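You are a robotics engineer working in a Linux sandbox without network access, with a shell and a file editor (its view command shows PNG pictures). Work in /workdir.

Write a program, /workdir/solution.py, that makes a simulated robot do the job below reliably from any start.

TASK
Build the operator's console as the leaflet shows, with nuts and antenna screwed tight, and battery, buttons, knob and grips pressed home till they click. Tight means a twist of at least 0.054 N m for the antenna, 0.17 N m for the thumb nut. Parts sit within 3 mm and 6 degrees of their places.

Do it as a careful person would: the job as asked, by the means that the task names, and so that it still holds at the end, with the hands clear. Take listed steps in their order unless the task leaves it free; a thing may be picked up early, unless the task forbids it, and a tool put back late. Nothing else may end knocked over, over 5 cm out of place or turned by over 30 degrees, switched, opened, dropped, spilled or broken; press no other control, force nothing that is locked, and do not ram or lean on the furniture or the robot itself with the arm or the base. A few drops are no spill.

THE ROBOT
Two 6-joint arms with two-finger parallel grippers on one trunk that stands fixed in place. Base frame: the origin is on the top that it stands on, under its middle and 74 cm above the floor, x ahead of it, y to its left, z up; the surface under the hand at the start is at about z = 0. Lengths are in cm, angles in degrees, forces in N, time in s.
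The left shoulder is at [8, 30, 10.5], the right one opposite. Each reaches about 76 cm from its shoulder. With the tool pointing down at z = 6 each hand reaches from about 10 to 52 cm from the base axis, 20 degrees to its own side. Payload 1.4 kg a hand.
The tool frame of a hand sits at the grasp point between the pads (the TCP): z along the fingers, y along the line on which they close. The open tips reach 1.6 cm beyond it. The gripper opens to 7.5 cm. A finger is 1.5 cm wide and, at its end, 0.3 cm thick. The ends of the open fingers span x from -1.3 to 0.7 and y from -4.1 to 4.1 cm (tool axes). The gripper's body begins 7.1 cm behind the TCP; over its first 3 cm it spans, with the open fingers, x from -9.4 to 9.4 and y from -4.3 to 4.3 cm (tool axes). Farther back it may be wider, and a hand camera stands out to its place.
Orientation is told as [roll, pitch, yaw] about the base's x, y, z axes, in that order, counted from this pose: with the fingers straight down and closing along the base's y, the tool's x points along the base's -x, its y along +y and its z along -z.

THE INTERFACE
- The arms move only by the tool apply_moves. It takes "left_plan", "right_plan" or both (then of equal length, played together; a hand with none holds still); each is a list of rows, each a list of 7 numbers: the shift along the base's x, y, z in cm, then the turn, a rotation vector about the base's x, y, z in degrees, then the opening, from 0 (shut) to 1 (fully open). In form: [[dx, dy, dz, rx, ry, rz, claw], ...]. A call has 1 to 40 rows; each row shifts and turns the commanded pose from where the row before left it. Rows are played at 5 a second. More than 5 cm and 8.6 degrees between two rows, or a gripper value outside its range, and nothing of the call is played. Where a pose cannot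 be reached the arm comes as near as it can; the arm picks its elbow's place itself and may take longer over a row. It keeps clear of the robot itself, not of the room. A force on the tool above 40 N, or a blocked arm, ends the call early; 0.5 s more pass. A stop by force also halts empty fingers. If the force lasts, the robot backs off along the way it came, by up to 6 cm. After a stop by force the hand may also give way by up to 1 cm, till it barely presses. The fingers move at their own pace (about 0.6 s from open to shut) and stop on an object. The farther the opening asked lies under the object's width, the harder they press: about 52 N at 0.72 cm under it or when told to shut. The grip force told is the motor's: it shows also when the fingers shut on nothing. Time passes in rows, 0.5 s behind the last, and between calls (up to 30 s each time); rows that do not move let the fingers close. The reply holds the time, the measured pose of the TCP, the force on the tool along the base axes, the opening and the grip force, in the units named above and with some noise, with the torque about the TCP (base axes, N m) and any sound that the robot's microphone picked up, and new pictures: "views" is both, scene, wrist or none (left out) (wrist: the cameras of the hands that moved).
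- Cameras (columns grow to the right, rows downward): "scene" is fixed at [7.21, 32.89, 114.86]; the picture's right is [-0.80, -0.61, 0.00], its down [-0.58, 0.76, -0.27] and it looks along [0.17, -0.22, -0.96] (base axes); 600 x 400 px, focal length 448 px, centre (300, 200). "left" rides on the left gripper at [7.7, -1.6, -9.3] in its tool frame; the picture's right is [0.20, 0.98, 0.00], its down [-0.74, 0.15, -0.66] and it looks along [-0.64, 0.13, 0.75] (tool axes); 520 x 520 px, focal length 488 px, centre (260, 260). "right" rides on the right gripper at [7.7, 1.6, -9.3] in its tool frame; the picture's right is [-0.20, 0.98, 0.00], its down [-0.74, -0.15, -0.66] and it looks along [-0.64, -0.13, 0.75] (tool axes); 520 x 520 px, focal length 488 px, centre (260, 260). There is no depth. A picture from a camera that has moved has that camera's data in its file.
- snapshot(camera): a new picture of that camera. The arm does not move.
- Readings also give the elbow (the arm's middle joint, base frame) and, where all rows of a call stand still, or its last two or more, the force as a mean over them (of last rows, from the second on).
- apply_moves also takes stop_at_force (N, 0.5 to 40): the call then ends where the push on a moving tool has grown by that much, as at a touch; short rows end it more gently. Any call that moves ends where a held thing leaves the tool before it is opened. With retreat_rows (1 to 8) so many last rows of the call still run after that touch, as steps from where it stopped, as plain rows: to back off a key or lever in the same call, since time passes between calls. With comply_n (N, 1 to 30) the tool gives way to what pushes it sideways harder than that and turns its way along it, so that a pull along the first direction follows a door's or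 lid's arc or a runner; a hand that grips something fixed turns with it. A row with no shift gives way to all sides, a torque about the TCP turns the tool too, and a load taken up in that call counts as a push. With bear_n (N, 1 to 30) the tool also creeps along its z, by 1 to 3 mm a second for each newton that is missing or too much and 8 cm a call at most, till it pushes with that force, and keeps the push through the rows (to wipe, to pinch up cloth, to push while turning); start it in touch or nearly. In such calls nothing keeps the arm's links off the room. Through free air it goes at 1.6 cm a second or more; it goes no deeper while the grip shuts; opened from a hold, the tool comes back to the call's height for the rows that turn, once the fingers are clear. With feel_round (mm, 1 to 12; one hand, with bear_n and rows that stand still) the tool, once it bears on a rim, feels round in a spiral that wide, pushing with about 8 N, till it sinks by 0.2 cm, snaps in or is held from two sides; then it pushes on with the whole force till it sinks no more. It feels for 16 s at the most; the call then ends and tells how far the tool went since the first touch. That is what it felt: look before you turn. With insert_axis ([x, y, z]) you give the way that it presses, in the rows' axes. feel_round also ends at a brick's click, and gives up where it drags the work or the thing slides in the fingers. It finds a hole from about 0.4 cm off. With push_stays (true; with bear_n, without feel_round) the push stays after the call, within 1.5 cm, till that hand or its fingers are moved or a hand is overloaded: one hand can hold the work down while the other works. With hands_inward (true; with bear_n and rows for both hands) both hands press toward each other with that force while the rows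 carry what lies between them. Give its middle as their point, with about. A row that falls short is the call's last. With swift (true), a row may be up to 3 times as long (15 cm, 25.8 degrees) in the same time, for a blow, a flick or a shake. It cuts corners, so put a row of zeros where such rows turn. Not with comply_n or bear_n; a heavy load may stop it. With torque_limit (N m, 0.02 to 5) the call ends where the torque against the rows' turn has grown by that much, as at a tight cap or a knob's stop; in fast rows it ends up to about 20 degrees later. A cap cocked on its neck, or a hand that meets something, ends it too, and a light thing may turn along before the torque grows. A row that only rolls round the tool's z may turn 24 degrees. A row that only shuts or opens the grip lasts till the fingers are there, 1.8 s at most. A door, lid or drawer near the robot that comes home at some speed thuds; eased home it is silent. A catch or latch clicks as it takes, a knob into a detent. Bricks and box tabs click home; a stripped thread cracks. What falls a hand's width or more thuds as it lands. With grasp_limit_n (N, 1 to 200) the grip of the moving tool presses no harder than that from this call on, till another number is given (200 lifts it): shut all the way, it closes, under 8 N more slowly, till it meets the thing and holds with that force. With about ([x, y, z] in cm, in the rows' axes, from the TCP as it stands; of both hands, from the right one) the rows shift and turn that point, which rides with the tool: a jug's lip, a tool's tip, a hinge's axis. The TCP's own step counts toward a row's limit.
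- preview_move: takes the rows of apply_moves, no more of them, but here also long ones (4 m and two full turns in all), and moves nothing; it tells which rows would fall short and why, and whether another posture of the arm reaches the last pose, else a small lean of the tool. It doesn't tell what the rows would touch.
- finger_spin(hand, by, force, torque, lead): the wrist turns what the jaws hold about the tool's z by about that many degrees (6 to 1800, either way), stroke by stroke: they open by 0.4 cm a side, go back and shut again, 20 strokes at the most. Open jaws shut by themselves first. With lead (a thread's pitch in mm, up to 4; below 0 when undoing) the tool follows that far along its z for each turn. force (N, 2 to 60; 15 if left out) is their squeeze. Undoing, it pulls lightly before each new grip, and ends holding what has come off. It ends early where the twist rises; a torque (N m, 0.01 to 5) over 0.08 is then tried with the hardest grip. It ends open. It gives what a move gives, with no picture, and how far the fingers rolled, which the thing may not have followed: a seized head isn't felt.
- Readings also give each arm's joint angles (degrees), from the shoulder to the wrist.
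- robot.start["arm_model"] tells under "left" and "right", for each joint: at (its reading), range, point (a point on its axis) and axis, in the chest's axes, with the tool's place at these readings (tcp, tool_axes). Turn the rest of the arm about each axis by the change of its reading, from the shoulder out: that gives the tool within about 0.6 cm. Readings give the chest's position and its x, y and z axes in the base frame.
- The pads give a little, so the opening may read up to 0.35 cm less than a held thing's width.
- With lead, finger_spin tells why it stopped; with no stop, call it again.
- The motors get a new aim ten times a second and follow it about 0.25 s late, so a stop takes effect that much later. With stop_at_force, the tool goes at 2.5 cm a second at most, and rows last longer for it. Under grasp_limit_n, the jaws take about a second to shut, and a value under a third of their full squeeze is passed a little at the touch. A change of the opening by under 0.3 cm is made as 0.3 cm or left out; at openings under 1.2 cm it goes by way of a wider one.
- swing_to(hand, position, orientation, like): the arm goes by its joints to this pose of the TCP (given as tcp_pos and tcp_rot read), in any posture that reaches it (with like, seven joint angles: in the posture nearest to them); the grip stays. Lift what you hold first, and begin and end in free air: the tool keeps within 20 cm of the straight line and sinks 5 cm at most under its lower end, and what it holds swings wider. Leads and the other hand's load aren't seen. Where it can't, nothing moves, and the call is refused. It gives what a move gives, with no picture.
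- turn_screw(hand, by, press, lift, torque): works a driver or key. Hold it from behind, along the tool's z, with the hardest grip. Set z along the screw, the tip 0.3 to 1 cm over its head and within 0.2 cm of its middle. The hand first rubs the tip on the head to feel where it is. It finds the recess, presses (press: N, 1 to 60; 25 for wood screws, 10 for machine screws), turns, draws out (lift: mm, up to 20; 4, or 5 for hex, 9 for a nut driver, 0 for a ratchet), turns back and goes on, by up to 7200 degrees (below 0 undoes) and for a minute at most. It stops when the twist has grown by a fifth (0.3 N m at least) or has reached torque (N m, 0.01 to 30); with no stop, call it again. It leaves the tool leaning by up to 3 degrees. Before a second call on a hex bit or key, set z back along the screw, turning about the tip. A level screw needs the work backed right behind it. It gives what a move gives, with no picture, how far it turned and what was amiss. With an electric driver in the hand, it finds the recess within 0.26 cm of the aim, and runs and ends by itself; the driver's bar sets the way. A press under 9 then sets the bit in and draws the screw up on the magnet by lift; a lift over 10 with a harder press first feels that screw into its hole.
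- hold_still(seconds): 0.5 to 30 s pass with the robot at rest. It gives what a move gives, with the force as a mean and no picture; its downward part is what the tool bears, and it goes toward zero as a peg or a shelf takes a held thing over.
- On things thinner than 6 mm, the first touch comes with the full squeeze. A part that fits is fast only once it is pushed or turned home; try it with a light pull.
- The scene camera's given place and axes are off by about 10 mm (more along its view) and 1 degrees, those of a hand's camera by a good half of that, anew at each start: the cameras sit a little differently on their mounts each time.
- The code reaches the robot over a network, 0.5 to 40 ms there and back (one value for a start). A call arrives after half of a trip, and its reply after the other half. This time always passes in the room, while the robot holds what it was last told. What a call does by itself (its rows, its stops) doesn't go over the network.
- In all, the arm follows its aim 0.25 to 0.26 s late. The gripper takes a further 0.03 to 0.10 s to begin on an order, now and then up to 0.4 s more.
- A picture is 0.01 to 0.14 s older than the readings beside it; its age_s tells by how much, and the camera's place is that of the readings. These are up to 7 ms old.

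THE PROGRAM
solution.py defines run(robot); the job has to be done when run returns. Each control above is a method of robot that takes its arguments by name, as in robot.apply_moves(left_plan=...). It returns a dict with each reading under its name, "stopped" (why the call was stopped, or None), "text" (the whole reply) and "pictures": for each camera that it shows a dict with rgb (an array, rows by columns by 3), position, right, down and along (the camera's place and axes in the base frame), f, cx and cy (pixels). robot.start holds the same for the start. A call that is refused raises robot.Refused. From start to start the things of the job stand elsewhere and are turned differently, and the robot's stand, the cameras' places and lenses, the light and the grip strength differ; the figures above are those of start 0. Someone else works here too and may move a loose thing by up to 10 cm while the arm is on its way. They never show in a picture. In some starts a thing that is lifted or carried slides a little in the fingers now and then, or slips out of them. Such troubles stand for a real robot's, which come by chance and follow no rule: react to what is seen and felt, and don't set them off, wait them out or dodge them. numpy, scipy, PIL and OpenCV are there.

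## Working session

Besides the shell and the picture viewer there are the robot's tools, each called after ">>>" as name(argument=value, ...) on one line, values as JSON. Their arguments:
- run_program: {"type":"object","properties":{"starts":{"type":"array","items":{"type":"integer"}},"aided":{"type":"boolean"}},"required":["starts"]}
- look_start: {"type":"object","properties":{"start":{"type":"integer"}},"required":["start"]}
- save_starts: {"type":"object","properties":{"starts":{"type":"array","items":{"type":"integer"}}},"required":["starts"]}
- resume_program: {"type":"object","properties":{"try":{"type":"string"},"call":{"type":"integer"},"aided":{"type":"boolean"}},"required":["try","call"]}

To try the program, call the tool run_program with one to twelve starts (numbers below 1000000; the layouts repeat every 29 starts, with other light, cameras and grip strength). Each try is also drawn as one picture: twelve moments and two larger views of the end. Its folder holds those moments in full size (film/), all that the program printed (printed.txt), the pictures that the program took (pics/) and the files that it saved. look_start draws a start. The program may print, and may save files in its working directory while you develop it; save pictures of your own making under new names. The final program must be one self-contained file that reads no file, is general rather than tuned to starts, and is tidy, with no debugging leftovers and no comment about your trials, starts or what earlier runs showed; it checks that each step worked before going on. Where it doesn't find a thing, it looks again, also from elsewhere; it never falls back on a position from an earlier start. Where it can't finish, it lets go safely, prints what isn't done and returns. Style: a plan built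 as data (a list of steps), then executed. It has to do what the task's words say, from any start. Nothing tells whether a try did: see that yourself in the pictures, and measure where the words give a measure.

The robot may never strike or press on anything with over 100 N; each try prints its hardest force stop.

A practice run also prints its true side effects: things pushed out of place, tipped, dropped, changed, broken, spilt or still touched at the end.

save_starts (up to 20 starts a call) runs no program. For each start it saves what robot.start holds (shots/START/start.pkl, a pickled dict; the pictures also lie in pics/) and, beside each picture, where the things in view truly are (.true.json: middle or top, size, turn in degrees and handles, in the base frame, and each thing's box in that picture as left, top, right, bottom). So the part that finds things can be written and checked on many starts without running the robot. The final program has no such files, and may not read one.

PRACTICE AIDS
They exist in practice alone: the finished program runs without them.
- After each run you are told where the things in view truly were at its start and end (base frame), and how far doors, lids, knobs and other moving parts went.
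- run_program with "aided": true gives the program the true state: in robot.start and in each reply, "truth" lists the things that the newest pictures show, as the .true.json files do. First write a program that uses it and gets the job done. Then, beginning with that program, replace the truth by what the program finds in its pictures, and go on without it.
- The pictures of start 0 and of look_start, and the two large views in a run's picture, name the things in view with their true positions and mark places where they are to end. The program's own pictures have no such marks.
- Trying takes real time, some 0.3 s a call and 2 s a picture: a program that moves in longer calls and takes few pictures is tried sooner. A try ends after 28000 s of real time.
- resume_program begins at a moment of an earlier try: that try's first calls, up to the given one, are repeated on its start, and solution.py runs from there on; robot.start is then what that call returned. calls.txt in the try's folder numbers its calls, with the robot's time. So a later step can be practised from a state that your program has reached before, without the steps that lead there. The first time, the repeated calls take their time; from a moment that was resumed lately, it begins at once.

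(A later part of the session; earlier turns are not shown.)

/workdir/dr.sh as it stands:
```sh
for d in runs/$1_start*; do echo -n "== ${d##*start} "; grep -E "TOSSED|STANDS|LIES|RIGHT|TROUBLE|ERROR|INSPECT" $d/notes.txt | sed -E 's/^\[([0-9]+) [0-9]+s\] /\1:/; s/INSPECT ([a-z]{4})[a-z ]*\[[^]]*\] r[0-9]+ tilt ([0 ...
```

>>> run_program(starts=[0,5,9,21,2,3,6,10,13,16], aided=true)

```text
start 0: the program ran to its end; ended at 541 s after 213 calls; force stops 0; side effects: none; picture: runs/043_start0/film.png
truly, at the start (base frame, cm): circuit board middle [48.1, -9.4, 2.1], turned -73.0 degrees; face panel middle [47.7, 41.0, 1.0], turned -90.0 degrees; radio module middle [17.2, -5.1, 2.3], turned 30.0 degrees; joystick module middle [48.4, 11.2, 3.6], turned 26.0 degrees; dust boot middle [30.9, 40.1, 1.0], turned 146.0 degrees; joystick module middle [26.7, -15.0, 3.6], turned -139.0 degrees; dust boot middle [24.0, -35.3, 1.0], turned -17.0 degrees; battery middle [45.8, 3.3, 1.2], turned 7.0 degrees; antenna middle [39.6, -35.9, 3.1], turned -120.0 degrees; ball grip middle [31.5, 55.7, 1.4], turned -33.0 degrees; thumb nut middle [13.8, 39.5, 0.8], turned -20.0 degrees; ball grip middle [18.8, -29.1, 1.4], turned -98.0 degrees; thumb nut middle [15.3, 4.2, 0.8], turned -105.0 degrees; green button middle [45.6, -41.1, 0.7], turned -24.0 degrees; yellow button middle [15.1, 34.9, 0.7], turned -12.0 degrees; blue button middle [53.6, 8.9, 0.7], turned 172.0 degrees
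truly, at the end (base frame, cm): circuit board middle [31.5, 8.0, 3.3], turned -90.0 degrees; face panel middle [47.7, 41.0, 1.0], turned -90.0 degrees; radio module middle [35.9, 0.2, 3.0], turned 90.0 degrees; joystick module middle [48.4, 11.2, 3.6], turned 26.0 degrees; dust boot middle [30.9, 40.1, 1.0], turned 146.0 degrees; joystick module middle [26.6, -15.3, 3.6], turned -134.0 degrees; dust boot middle [24.0, -35.3, 1.0], turned -17.0 degrees; battery middle [45.8, 3.3, 1.2], turned 7.0 degrees; antenna middle [41.6, -39.5, 3.1], turned 133.0 degrees; ball grip middle [31.5, 55.7, 1.4], turned -33.0 degrees; ball grip middle [18.8, -29.1, 1.4], turned -98.0 degrees; thumb nut middle [15.3, 4.2, 0.8], turned -105.0 degrees; green button middle [45.6, -41.1, 0.7], turned -24.0 degrees; blue button middle [53.6, 8.9, 0.7], turned 172.0 degrees; dial knob middle [24.6, 28.8, 0.9], turned 161.0 degrees; stop button middle [37.9, -26.1, 1.2], turned 1.0 degrees
cpu 100

start 5: the program ran to its end; ended at 606 s after 263 calls; force stops 0; side effects: none; picture: runs/043_start5/film.png
truly, at the start (base frame, cm): circuit board middle [38.7, -10.1, 2.1], turned 1.0 degrees; face panel middle [43.7, 46.6, 1.0], turned -88.0 degrees; radio module middle [25.2, -1.4, 2.3], turned -1.0 degrees; joystick module middle [18.0, 33.7, 3.6], turned 86.0 degrees; dust boot middle [14.6, 51.1, 1.0], turned -55.0 degrees; joystick module middle [47.8, -0.1, 3.6], turned 161.0 degrees; dust boot middle [19.4, -24.6, 1.0], turned 129.0 degrees; battery middle [48.5, 17.3, 1.2], turned -3.0 degrees; antenna middle [53.3, -10.4, 3.1], turned -106.0 degrees; ball grip middle [44.8, 30.0, 1.4], turned 172.0 degrees; thumb nut middle [17.0, 40.0, 0.8], turned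 -82.0 degrees; ball grip middle [32.6, 1.9, 1.4], turned -7.0 degrees; thumb nut middle [13.1, -15.8, 0.8], turned 115.0 degrees; green button middle [31.0, -26.9, 0.7], turned 8.0 degrees; yellow button middle [32.1, 42.9, 0.7], turned -86.0 degrees; blue button middle [48.0, 8.0, 0.7], turned 180.0 degrees
truly, at the end (base frame, cm): circuit board middle [31.5, 18.0, 3.3], turned -90.0 degrees; face panel middle [43.7, 46.6, 1.0], turned -88.0 degrees; radio module middle [25.2, -1.4, 2.3], turned -1.0 degrees; joystick module middle [18.0, 33.7, 3.6], turned 86.0 degrees; dust boot middle [14.6, 51.1, 1.0], turned -55.0 degrees; joystick module middle [47.8, -0.1, 3.6], turned 161.0 degrees; dust boot middle [19.4, -24.6, 1.0], turned 129.0 degrees; battery middle [35.7, 26.0, 1.9], turned -90.0 degrees; antenna middle [31.5, -20.2, 0.6], turned 112.0 degrees; ball grip middle [44.8, 30.1, 1.4], turned 172.0 degrees; thumb nut middle [17.0, 40.0, 0.8], turned -82.0 degrees; ball grip middle [32.6, 1.9, 1.4], turned -7.0 degrees; thumb nut middle [13.1, -15.8, 0.8], turned 115.0 degrees; green button middle [31.0, -26.9, 0.7], turned 8.0 degrees; yellow button middle [32.1, 42.9, 0.7], turned -86.0 degrees; blue button middle [48.0, 8.0, 0.7], turned 180.0 degrees
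cpu 99

start 9: the program ran to its end; ended at 719 s after 279 calls; force stops 0; side effects: none; picture: runs/043_start9/film.png
truly, at the start (base frame, cm): circuit board middle [46.9, -21.5, 2.1], turned 55.0 degrees; face panel middle [45.0, 33.7, 1.0], turned -80.0 degrees; joystick module middle [49.9, 0.0, 3.6], turned -96.0 degrees; dust boot middle [20.3, 6.4, 1.0], turned -110.0 degrees; joystick module middle [14.1, 0.8, 3.6], turned 95.0 degrees; dust boot middle [18.5, -28.1, 1.0], turned 44.0 degrees; battery middle [50.8, -6.1, 1.2], turned 57.0 degrees; antenna middle [32.2, -39.3, 3.1], turned -96.0 degrees; ball grip middle [15.0, 15.9, 1.4], turned -51.0 degrees; thumb nut middle [25.5, 34.9, 0.8], turned -170.0 degrees; ball grip middle [8.5, -12.9, 1.4], turned 51.0 degrees; thumb nut middle [7.7, -5.4, 0.8], turned 57.0 degrees; green button middle [35.0, -19.6, 0.7], turned 115.0 degrees; yellow button middle [7.9, 17.6, 0.7], turned -93.0 degrees; blue button middle [45.1, -1.8, 0.7], turned -166.0 degrees; dial knob middle [25.3, 30.8, 0.9], turned 95.0 degrees
truly, at the end (base frame, cm): circuit board middle [38.5, -27.6, 2.1], turned -60.0 degrees; face panel middle [45.0, 33.7, 1.0], turned -80.0 degrees; radio module middle [46.2, 14.3, 2.3], turned 129.0 degrees; joystick module middle [49.9, 0.0, 3.6], turned -96.0 degrees; joystick module middle [35.9, 4.9, 2.4], turned 138.0 degrees; dust boot middle [18.5, -28.1, 1.0], turned 44.0 degrees; battery middle [50.8, -6.1, 1.2], turned 57.0 degrees; antenna middle [32.2, -39.3, 3.1], turned -96.0 degrees; ball grip middle [15.0, 15.9, 1.4], turned -51.0 degrees; ball grip middle [8.5, -12.9, 1.4], turned 51.0 degrees; thumb nut middle [7.7, -5.4, 0.8], turned 57.0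 degrees; green button middle [35.0, -19.6, 0.7], turned 115.0 degrees; blue button middle [45.1, -1.8, 0.7], turned -166.0 degrees; dial knob middle [25.3, 30.8, 0.9], turned 95.0 degrees; stop button middle [38.0, -43.7, 1.2], turned -177.0 degrees; tennis ball middle [50.6, -40.2, 3.7], turned 74.0 degrees
cpu 106

start 21: the program ran to its end; ended at 730 s after 282 calls; force stops 0; side effects: none; picture: runs/043_start21/film.png
truly, at the start (base frame, cm): circuit board middle [46.8, -24.3, 2.1], turned -91.0 degrees; face panel middle [50.7, 35.1, 1.0], turned -105.0 degrees; radio module middle [43.6, -1.3, 2.3], turned 146.0 degrees; joystick module middle [26.8, 27.0, 3.6], turned -94.0 degrees; dust boot middle [11.1, 16.5, 1.0], turned 167.0 degrees; joystick module middle [32.9, -20.9, 3.6], turned -99.0 degrees; dust boot middle [32.4, -34.7, 1.0], turned -104.0 degrees; battery middle [35.6, 18.0, 1.2], turned 82.0 degrees; antenna middle [34.1, -42.1, 3.1], turned -56.0 degrees; thumb nut middle [47.4, 8.1, 0.8], turned -174.0 degrees; ball grip middle [38.1, -37.2, 1.4], turned -169.0 degrees; thumb nut middle [18.1, -3.7, 0.8], turned -3.0 degrees; green button middle [26.2, -25.6, 0.7], turned 31.0 degrees; blue button middle [16.9, -20.1, 0.7], turned -105.0 degrees; white button middle [26.6, 20.7, 0.7], turned -33.0 degrees; dial knob middle [49.4, 0.5, 0.9], turned 79.0 degrees
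truly, at the end (base frame, cm): circuit board middle [30.7, -4.6, 3.3], turned -88.0 degrees; face panel middle [50.7, 35.1, 1.0], turned -105.0 degrees; radio module middle [43.6, -1.3, 2.3], turned 146.0 degrees; joystick module middle [26.5, 3.2, 4.3], turned -88.0 degrees; dust boot middle [11.1, 16.5, 1.0], turned 167.0 degrees; joystick module middle [32.9, -20.9, 3.6], turned -99.0 degrees; dust boot middle [32.4, -34.7, 1.0], turned -104.0 degrees; battery middle [35.6, 18.0, 1.2], turned 81.0 degrees; antenna middle [33.6, -28.3, 0.6], turned 61.0 degrees; ball grip middle [29.8, 37.3, 1.4], turned -155.0 degrees; thumb nut middle [47.4, 8.1, 0.8], turned -174.0 degrees; ball grip middle [38.1, -37.2, 1.4], turned -169.0 degrees; thumb nut middle [18.1, -3.7, 0.8], turned -3.0 degrees; green button middle [26.2, -25.6, 0.7], turned 31.0 degrees; yellow button middle [28.2, 42.7, 0.7], turned 52.0 degrees; blue button middle [16.9, -20.1, 0.7], turned -105.0 degrees
cpu 123

start 2: the program ran to its end; ended at 410 s after 146 calls; force stops 0; side effects: none; picture: runs/043_start2/film.png
truly, at the start (base frame, cm): circuit board middle [44.8, -34.6, 2.1], turned -178.0 degrees; face panel middle [39.9, 17.9, 1.0], turned -91.0 degrees; radio module middle [46.9, -11.4, 2.3], turned 149.0 degrees; joystick module middle [17.7, 3.5, 3.6], turned 87.0 degrees; dust boot middle [27.0, 16.9, 1.0], turned 179.0 degrees; joystick module middle [11.7, -14.4, 3.6], turned 76.0 degrees; dust boot middle [15.4, -44.0, 1.0], turned -16.0 degrees; battery middle [49.0, -5.1, 1.2], turned -34.0 degrees; antenna middle [30.3, -54.1, 3.1], turned -51.0 degrees; ball grip middle [10.0, 15.2, 1.4], turned 27.0 degrees; thumb nut middle [20.5, -17.5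, 0.8], turned 102.0 degrees; thumb nut middle [41.5, -45.7, 0.8], turned 85.0 degrees; green button middle [32.5, -30.1, 0.7], turned 108.0 degrees; yellow button middle [27.8, 4.4, 0.7], turned -60.0 degrees; blue button middle [49.6, -19.3, 0.7], turned -1.0 degrees; white button middle [20.3, -4.4, 0.7], turned -31.0 degrees
truly, at the end (base frame, cm): circuit board middle [44.8, -34.6, 2.1], turned -178.0 degrees; face panel middle [31.5, -11.9, 5.0], turned -90.0 degrees; radio module middle [46.9, -11.4, 2.3], turned 149.0 degrees; joystick module middle [17.7, 3.5, 3.6], turned 87.0 degrees; dust boot middle [27.0, 16.9, 1.0], turned 179.0 degrees; joystick module middle [11.6, -14.5, 3.6], turned 76.0 degrees; battery middle [49.0, -5.1, 1.2], turned -34.0 degrees; ball grip middle [10.0, 15.2, 1.4], turned 27.0 degrees; thumb nut middle [15.5, -2.3, 0.8], turned -13.0 degrees; ball grip middle [17.8, -34.0, 1.4], turned 121.0 degrees; thumb nut middle [35.8, -43.1, 0.8], turned -172.0 degrees; green button middle [32.5, -30.1, 0.7], turned 108.0 degrees; yellow button middle [27.8, 4.4, 0.7], turned -60.0 degrees; blue button middle [49.6, -19.3, 0.7], turned -1.0 degrees; white button middle [20.3, -4.4, 0.7], turned -31.0 degrees; dial knob middle [23.4, 4.1, 0.9], turned -166.0 degrees
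cpu 71

start 3: the program ran to its end; ended at 565 s after 234 calls; force stops 0; side effects: none; picture: runs/043_start3/film.png
truly, at the start (base frame, cm): circuit board middle [47.7, -34.7, 2.1], turned -102.0 degrees; face panel middle [57.4, 24.9, 1.0], turned 19.0 degrees; radio module middle [45.8, -9.6, 2.3], turned 56.0 degrees; joystick module middle [30.3, 18.0, 3.6], turned 24.0 degrees; dust boot middle [49.9, -2.4, 1.0], turned 6.0 degrees; joystick module middle [12.4, -49.5, 3.6], turned 110.0 degrees; dust boot middle [16.7, -17.3, 1.0], turned -115.0 degrees; battery middle [10.5, 2.3, 1.2], turned -177.0 degrees; antenna middle [42.1, -49.1, 3.1], turned -115.0 degrees; ball grip middle [22.7, 21.8, 1.4], turned -12.0 degrees; thumb nut middle [17.5, -6.1, 0.8], turned -4.0 degrees; ball grip middle [44.9, -58.5, 1.4], turned 9.0 degrees; thumb nut middle [53.0, -22.7, 0.8], turned 166.0 degrees; yellow button middle [44.9, 1.9, 0.7], turned 97.0 degrees; blue button middle [29.7, -38.8, 0.7], turned 28.0 degrees; white button middle [36.6, 10.8, 0.7], turned 41.0 degrees
truly, at the end (base frame, cm): circuit board middle [47.7, -34.7, 2.1], turned -102.0 degrees; face panel middle [31.6, -12.1, 5.0], turned -90.0 degrees; radio module middle [45.8, -9.6, 2.3], turned 56.0 degrees; joystick module middle [30.3, 18.0, 3.6], turned 24.0 degrees; dust boot middle [49.9, -2.4, 1.0], turned 6.0 degrees; joystick module middle [12.4, -49.5, 3.6], turned 110.0 degrees; dust boot middle [16.7, -17.3, 1.0], turned -115.0 degrees; battery middle [10.5, 2.3, 1.2], turned -177.0 degrees; antenna middle [42.1, -49.1, 3.1], turned -115.0 degrees; ball grip middle [22.7, 21.8, 1.4], turned -12.0 degrees; thumb nut middle [17.5, -6.1, 0.8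], turned -4.0 degrees; ball grip middle [38.3, -29.7, 1.4], turned -164.0 degrees; thumb nut middle [53.0, -22.7, 0.8], turned 166.0 degrees; yellow button middle [44.9, 1.9, 0.7], turned 97.0 degrees; white button middle [36.6, 10.8, 0.7], turned 42.0 degrees; dial knob middle [15.7, 3.7, 0.9], turned -61.0 degrees
cpu 99

start 6: the program ran to its end; ended at 710 s after 281 calls; force stops 0; side effects: none; picture: runs/043_start6/film.png
truly, at the start (base frame, cm): circuit board middle [47.1, -13.8, 2.1], turned -104.0 degrees; face panel middle [56.7, 44.3, 1.0], turned -163.0 degrees; radio module middle [51.9, 3.7, 2.3], turned -137.0 degrees; joystick module middle [47.9, 17.3, 3.6], turned -58.0 degrees; dust boot middle [31.5, 36.9, 1.0], turned -4.0 degrees; dust boot middle [19.1, -30.6, 1.0], turned 77.0 degrees; battery middle [16.4, 14.2, 1.2], turned 45.0 degrees; antenna middle [48.8, -31.5, 3.1], turned -105.0 degrees; thumb nut middle [16.2, 32.2, 0.8], turned -100.0 degrees; ball grip middle [31.7, -28.3, 1.4], turned -15.0 degrees; thumb nut middle [22.3, -13.8, 0.8], turned -132.0 degrees; green button middle [51.8, -4.0, 0.7], turned -64.0 degrees; yellow button middle [50.7, 30.7, 0.7], turned -119.0 degrees; blue button middle [14.8, -7.7, 0.7], turned -152.0 degrees; white button middle [35.0, 30.4, 0.7], turned -11.0 degrees; dial knob middle [22.9, 39.8, 0.9], turned 110.0 degrees
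truly, at the end (base frame, cm): circuit board middle [47.1, -13.8, 2.1], turned -104.0 degrees; face panel middle [31.6, 8.0, 5.0], turned -90.0 degrees; radio module middle [51.9, 3.7, 2.3], turned -137.0 degrees; joystick module middle [47.2, 17.1, 3.6], turned -56.0 degrees; dust boot middle [31.5, 36.9, 1.0], turned -4.0 degrees; joystick module middle [32.1, -19.4, 3.6], turned -144.0 degrees; dust boot middle [19.1, -30.6, 1.0], turned 77.0 degrees; battery middle [16.4, 14.2, 1.2], turned 45.0 degrees; ball grip middle [42.6, 40.9, 1.3], turned -62.0 degrees; thumb nut middle [16.2, 32.2, 0.8], turned -100.0 degrees; ball grip middle [31.7, -28.3, 1.4], turned -15.0 degrees; thumb nut middle [22.3, -13.8, 0.8], turned -132.0 degrees; green button middle [51.8, -4.0, 0.7], turned -64.0 degrees; yellow button middle [50.7, 30.7, 0.7], turned -119.0 degrees; white button middle [35.0, 30.4, 0.7], turned -11.0 degrees; dial knob middle [36.1, 0.6, 5.3], turned 77.0 degrees
cpu 156

start 10: the program ran to its end; ended at 608 s after 231 calls; force stops 0; side effects: none; picture: runs/043_start10/film.png
truly, at the start (base frame, cm): circuit board middle [42.4, -20.7, 2.1], turned -90.0 degrees; face panel middle [45.9, 38.6, 1.0], turned -93.0 degrees; radio module middle [46.8, 4.0, 2.3], turned -12.0 degrees; joystick module middle [18.1, 12.6, 3.6], turned -170.0 degrees; joystick module middle [50.4, -7.5, 3.6], turned 147.0 degrees; dust boot middle [14.7, -8.6, 1.0], turned 164.0 degrees; battery middle [46.8, 10.2, 1.2], turned 73.0 degrees; antenna middle [30.9, -36.2, 3.1], turned -98.0 degrees; ball grip middle [19.2, 32.0, 1.4], turned -137.0 degrees; thumb nut middle [16.5, 23.6, 0.8], turned -58.0 degrees; ball grip middle [18.4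, -1.4, 1.4], turned -179.0 degrees; thumb nut middle [14.3, 7.4, 0.8], turned -152.0 degrees; green button middle [35.0, -12.6, 0.7], turned -67.0 degrees; yellow button middle [53.5, 17.4, 0.7], turned -33.0 degrees; blue button middle [22.0, -24.3, 0.7], turned -179.0 degrees; white button middle [29.7, 24.9, 0.7], turned -86.0 degrees
truly, at the end (base frame, cm): circuit board middle [42.4, -20.7, 2.1], turned -90.0 degrees; face panel middle [31.5, 8.1, 5.0], turned -90.0 degrees; radio module middle [46.8, 4.0, 2.3], turned -12.0 degrees; joystick module middle [17.3, 12.6, 3.6], turned -171.0 degrees; dust boot middle [38.1, 37.1, 1.0], turned 2.0 degrees; joystick module middle [50.4, -7.5, 3.6], turned 147.0 degrees; dust boot middle [14.7, -8.6, 1.0], turned 164.0 degrees; battery middle [46.8, 10.2, 1.2], turned 73.0 degrees; antenna middle [30.9, -36.2, 3.1], turned -98.0 degrees; ball grip middle [21.7, 25.6, 1.4], turned -137.0 degrees; thumb nut middle [16.5, 23.6, 0.8], turned -58.0 degrees; ball grip middle [18.4, -1.4, 1.4], turned -179.0 degrees; thumb nut middle [38.2, 25.1, 0.8], turned 84.0 degrees; green button middle [35.0, -12.6, 0.7], turned -67.0 degrees; yellow button middle [53.5, 17.4, 0.7], turned -33.0 degrees; blue button middle [22.0, -24.3, 0.7], turned -179.0 degrees
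cpu 151

start 13: the program ran to its end; ended at 465 s after 227 calls; force stops 0; side effects: none; picture: runs/043_start13/film.png
truly, at the start (base frame, cm): circuit board middle [47.3, -19.7, 2.1], turned -92.0 degrees; face panel middle [42.5, 32.1, 1.0], turned -88.0 degrees; radio module middle [42.9, -7.5, 2.3], turned 81.0 degrees; joystick module middle [11.5, -8.8, 3.6], turned -31.0 degrees; dust boot middle [18.2, 5.1, 1.0], turned 59.0 degrees; joystick module middle [52.9, 6.7, 3.6], turned 120.0 degrees; dust boot middle [30.1, -25.3, 1.0], turned -132.0 degrees; battery middle [44.3, 9.4, 1.2], turned 0.0 degrees; antenna middle [28.6, -32.3, 3.1], turned -78.0 degrees; ball grip middle [10.4, 8.5, 1.4], turned 77.0 degrees; thumb nut middle [15.2, 13.1, 0.8], turned 62.0 degrees; thumb nut middle [22.9, -19.6, 0.8], turned 75.0 degrees; green button middle [38.5, -13.9, 0.7], turned 83.0 degrees; yellow button middle [21.9, 39.2, 0.7], turned 110.0 degrees; blue button middle [20.8, -11.2, 0.7], turned 61.0 degrees; white button middle [48.6, 15.3, 0.7], turned 174.0 degrees
truly, at the end (base frame, cm): circuit board middle [47.3, -19.7, 2.1], turned -92.0 degrees; face panel middle [31.6, 2.9, 5.0], turned -90.0 degrees; radio module middle [42.9, -7.5, 2.3], turned 81.0 degrees; joystick module middle [11.5, -8.8, 3.6], turned -31.0 degrees; dust boot middle [18.2, 5.1, 1.0], turned 59.0 degrees; joystick module middle [52.9, 6.7, 3.6], turned 120.0 degrees; dust boot middle [30.1, -25.3, 1.0], turned -132.0 degrees; battery middle [44.3, 9.4, 1.2], turned 0.0 degrees; antenna middle [28.6, -32.3, 3.1], turned -78.0 degrees; ball grip middle [10.4, 8.5, 1.4], turned 77.0 degrees; thumb nut middle [19.5, 0.0, 0.8], turned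 -172.0 degrees; ball grip middle [13.5, -33.7, 1.4], turned -120.0 degrees; thumb nut middle [22.9, -19.6, 0.8], turned 75.0 degrees; green button middle [38.5, -13.9, 0.7], turned 83.0 degrees; yellow button middle [21.9, 39.2, 0.7], turned 110.0 degrees; blue button middle [20.8, -11.2, 0.7], turned 61.0 degrees
cpu 88

start 16: the program ran to its end; ended at 434 s after 166 calls; force stops 0; side effects: none; picture: runs/043_start16/film.png
truly, at the start (base frame, cm): circuit board middle [48.4, -4.2, 2.1], turned 33.0 degrees; face panel middle [43.9, 49.5, 1.0], turned -97.0 degrees; radio module middle [23.5, -5.8, 2.3], turned 92.0 degrees; joystick module middle [19.0, 57.5, 3.6], turned -176.0 degrees; dust boot middle [31.3, 45.1, 1.0], turned -82.0 degrees; joystick module middle [15.5, 16.7, 3.6], turned 50.0 degrees; dust boot middle [35.5, -0.2, 1.0], turned 73.0 degrees; battery middle [48.7, 25.4, 1.2], turned 107.0 degrees; antenna middle [33.0, -23.3, 3.1], turned -72.0 degrees; ball grip middle [25.6, 46.7, 1.4], turned -6.0 degrees; thumb nut middle [45.2, 12.7, 0.8], turned 62.0 degrees; ball grip middle [6.4, -10.7, 1.4], turned 129.0 degrees; thumb nut middle [30.2, -3.6, 0.8], turned 105.0 degrees; green button middle [20.7, 0.9, 0.7], turned 30.0 degrees; yellow button middle [53.3, 15.3, 0.7], turned -148.0 degrees; blue button middle [52.2, 8.3, 0.7], turned 48.0 degrees
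truly, at the end (base frame, cm): circuit board middle [48.4, -4.2, 2.1], turned 33.0 degrees; face panel middle [31.6, 17.9, 5.0], turned -90.0 degrees; radio module middle [23.5, -5.8, 2.3], turned 92.0 degrees; joystick module middle [19.0, 57.5, 3.6], turned -176.0 degrees; dust boot middle [14.9, -1.4, 1.0], turned -37.0 degrees; joystick module middle [15.7, 15.9, 3.6], turned 50.0 degrees; dust boot middle [35.5, -0.2, 1.0], turned 73.0 degrees; antenna middle [33.0, -23.3, 3.1], turned -72.0 degrees; ball grip middle [25.6, 46.7, 1.4], turned -6.0 degrees; thumb nut middle [45.2, 12.7, 0.8], turned 62.0 degrees; thumb nut middle [30.2, -3.6, 0.8], turned 105.0 degrees; green button middle [20.7, 0.9, 0.7], turned 30.0 degrees; blue button middle [52.2, 8.3, 0.7], turned 48.0 degrees; white button middle [31.0, 38.6, 0.7], turned 107.0 degrees; dial knob middle [21.7, 34.0, 0.9], turned -28.0 degrees; stop button middle [38.5, 36.7, 1.2], turned 166.0 degrees
cpu 84
```

```bash
cd /workdir; cp -r src backup/src_11; bash dr.sh 043 | cut -c1-420 | head -120
```

```text
== 0 43:  TOSS radi 48:radi=0(104 99 116|90:10 27 12) 71:OK
  TOSS circ 128:OK
  TOSS ante 143:ante=93(41 50 53|0:4 1 0) 143:to68 161:ante=93(42 61 43|0:2 0 0) 161:to68 177:ante=93(44 59 45|0:3 0 0) 177:to90 196:ante=93(56 63 48|0:1 0 0) 196:to8 213:ante=0(33 30 46|93:0 0 3) 213:OK 
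== 10 42:  TOSS face 72:OK
  TOSS thum 93:thum=0(74 33 46|180:40 11 18) 102:OK 117:ERROR Trouble('the ball grip is not where it was') 
  TOSS stop 140:stop=0(76 65 65|56:45 13 26) 146:OK
  TOSS dust 174:dust=90(7 7 8|130:4 4 4) 179:dust=90(10 1 26|130:1 1 9) 183:TROUBLE no grip suits the dust boot 186:dust=90( 9 2 24|130: 1 3 10) 193:dust=90(6 6 6|130:3 3 3) 193:TROUBLE the dust boot cannot be made out 204:dust=0(89 89 88|180:88 79 78) 222:OK 
== 13 41:  TOSS face 45:TROUBLE the face panel is not where it was 75:OK 78:ERROR Trouble('no grip suits the green button') 
  TOSS stop 147:stop=56(43 60 59|90:29 11 13) 165:stop=0(35 55 40|56:10 29 19) 173:OK 185:ERROR Trouble('no grip suits the antenna') 
  TOSS thum 211:thum=0(81 49 41|49:63 9 6) 218:OK 
== 16 36:  TOSS face 70:OK
  TOSS stop 96:stop=56(45 56 50|0: 8 38 13) 111:stop=0(48 56 54|56: 7 30 29) 117:OK 128:ERROR Trouble('no grip suits the white button')  130:ERROR Trouble('no grip suits the green button') 
  TOSS dust 150:dust=0(98 86 97|180:74 75 78) 157:OK 
== 2 38:  TOSS face 76:OK
  TOSS thum 104:thum=90(37 28 30|0:17 18 10) 120:thum=0(64 69 71|180:27 33 27) 131:LIES other 142:ERROR Trouble('no grip suits the antenna')  144:ERROR Trouble('no grip suits the white button')  146:ERROR Trouble('no grip suits the green button')  
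== 21 40:TROUBLE stopped in row 8 (left hand): the held thing left the tool; 43:TROUBLE the arm does not follow 44:TROUBLE the part has moved in the fingers 45:TROUBLE the part has moved in the fingers 46:TROUBLE the part has moved in the fingers 47:TROUBLE the part has moved in the fingers 48:TROUBLE the part has moved in the fingers 49:TROUBLE the part has moved in the fingers
  TOSS joys 58:joys=0(59 58 70|90:4 3 9) 105:OK
  TOSS circ 157:OK
  TOSS ante 179:ante=93(11 13 41|0:3 1 0) 179:to73 182:TROUBLE the antenna is not where it was 187:ante=93(14 29 48|0:1 1 0) 187:to73 207:ante=93(13 9 47|0:6 0 0) 207:to73 224:ante=93(31 32 48|0:3 0 0) 224:to73 241:ante=93( 8 32 50|0:3 0 0) 241:to73 263:ante=93( 8 13 48|0:2 0 0) 263:to73 273:ERROR RuntimeError('dev time limit') Traceback (most recent call l 
== 3 43:  TOSS face 101:OK
  TOSS stop 129:stop=0(51 56 49|56:31 7 18) 135:OK
  TOSS dial 164:dial=0(35 29 34|180:16 19 11) 177:OK
  TOSS ball 219:ball=0(57 37 44|64:46 31 28) 225:OK 
== 5 39:  TOSS batt 44:batt=0(63 68 59|90:64 12 13) 70:OK
  TOSS circ 132:OK
  TOSS ante 150:ante=93(48 51 50|0:2 0 1) 150:to73 165:ante=93(32 52 56|0:1 0 1) 165:to73 180:ante=93(47 52 53|0:1 0 2) 180:to73 199:ante=93(45 54 52|0:1 0 2) 199:to73 214:ante=93(49 47 55|0:3 0 1) 214:to73 231:ante=93(38 57 57|0:2 0 1) 231:to73 251:ante=93(45 54 52|0:1 0 2) 251:to73 263:LIES antenna 
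== 6 61:  TOSS face 94:OK
  TOSS dial 113:dial=180(21 0 1|0:11 0 1) 119:TROUBLE the fingers have not taken the dial knob properly 125:dial=180(18 9 1|0: 9 10 1) 155:TROUBLE the hand does not get down 163:dial=180(24 2 1|0:7 0 1) 172:TROUBLE the fingers have not taken the dial knob properly 175:LIES
  TOSS ball 200:ball=80(64 11 34|144:36 27 44) 218:ball=96(64 35 53|80:61 34 49) 224:TROUBLE the fingers have not taken the ball grip properly 230:ball=96(52 41 49|80:50 21 49) 249:ball=64(51 35 50|96:65 19 31) 273:ball=64(49 49 50|80:54 41 44) 277:ERROR RuntimeError('dev time limit') Traceback (most recent call l  arm=jobfetch(step);note('OK 
== 9 41:  TOSS joys 54:joys=90(16 4 10|0:4 2 3) 62:TROUBLE the fingers have not taken the joystick module properly 68:joys=90(39 2 0|0:8 3 5) 69:TROUBLE something is in the way of the joystick module 72:joys=90(43 7 10|0:7 4 5) 85:TROUBLE the fingers have not taken the joystick module properly 91:joys=90(39 4 10|0:7 2 5) 100:TROUBLE the fingers have not taken the joystick module properly 106:joys=90(38 3 0|0:6 4 4) 1
  TOSS circ 271:ERROR RuntimeError('dev time limit') Traceback (most recent call l  drop(job,step,rng,big);ok=jobinstall(step);note('OK 
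```

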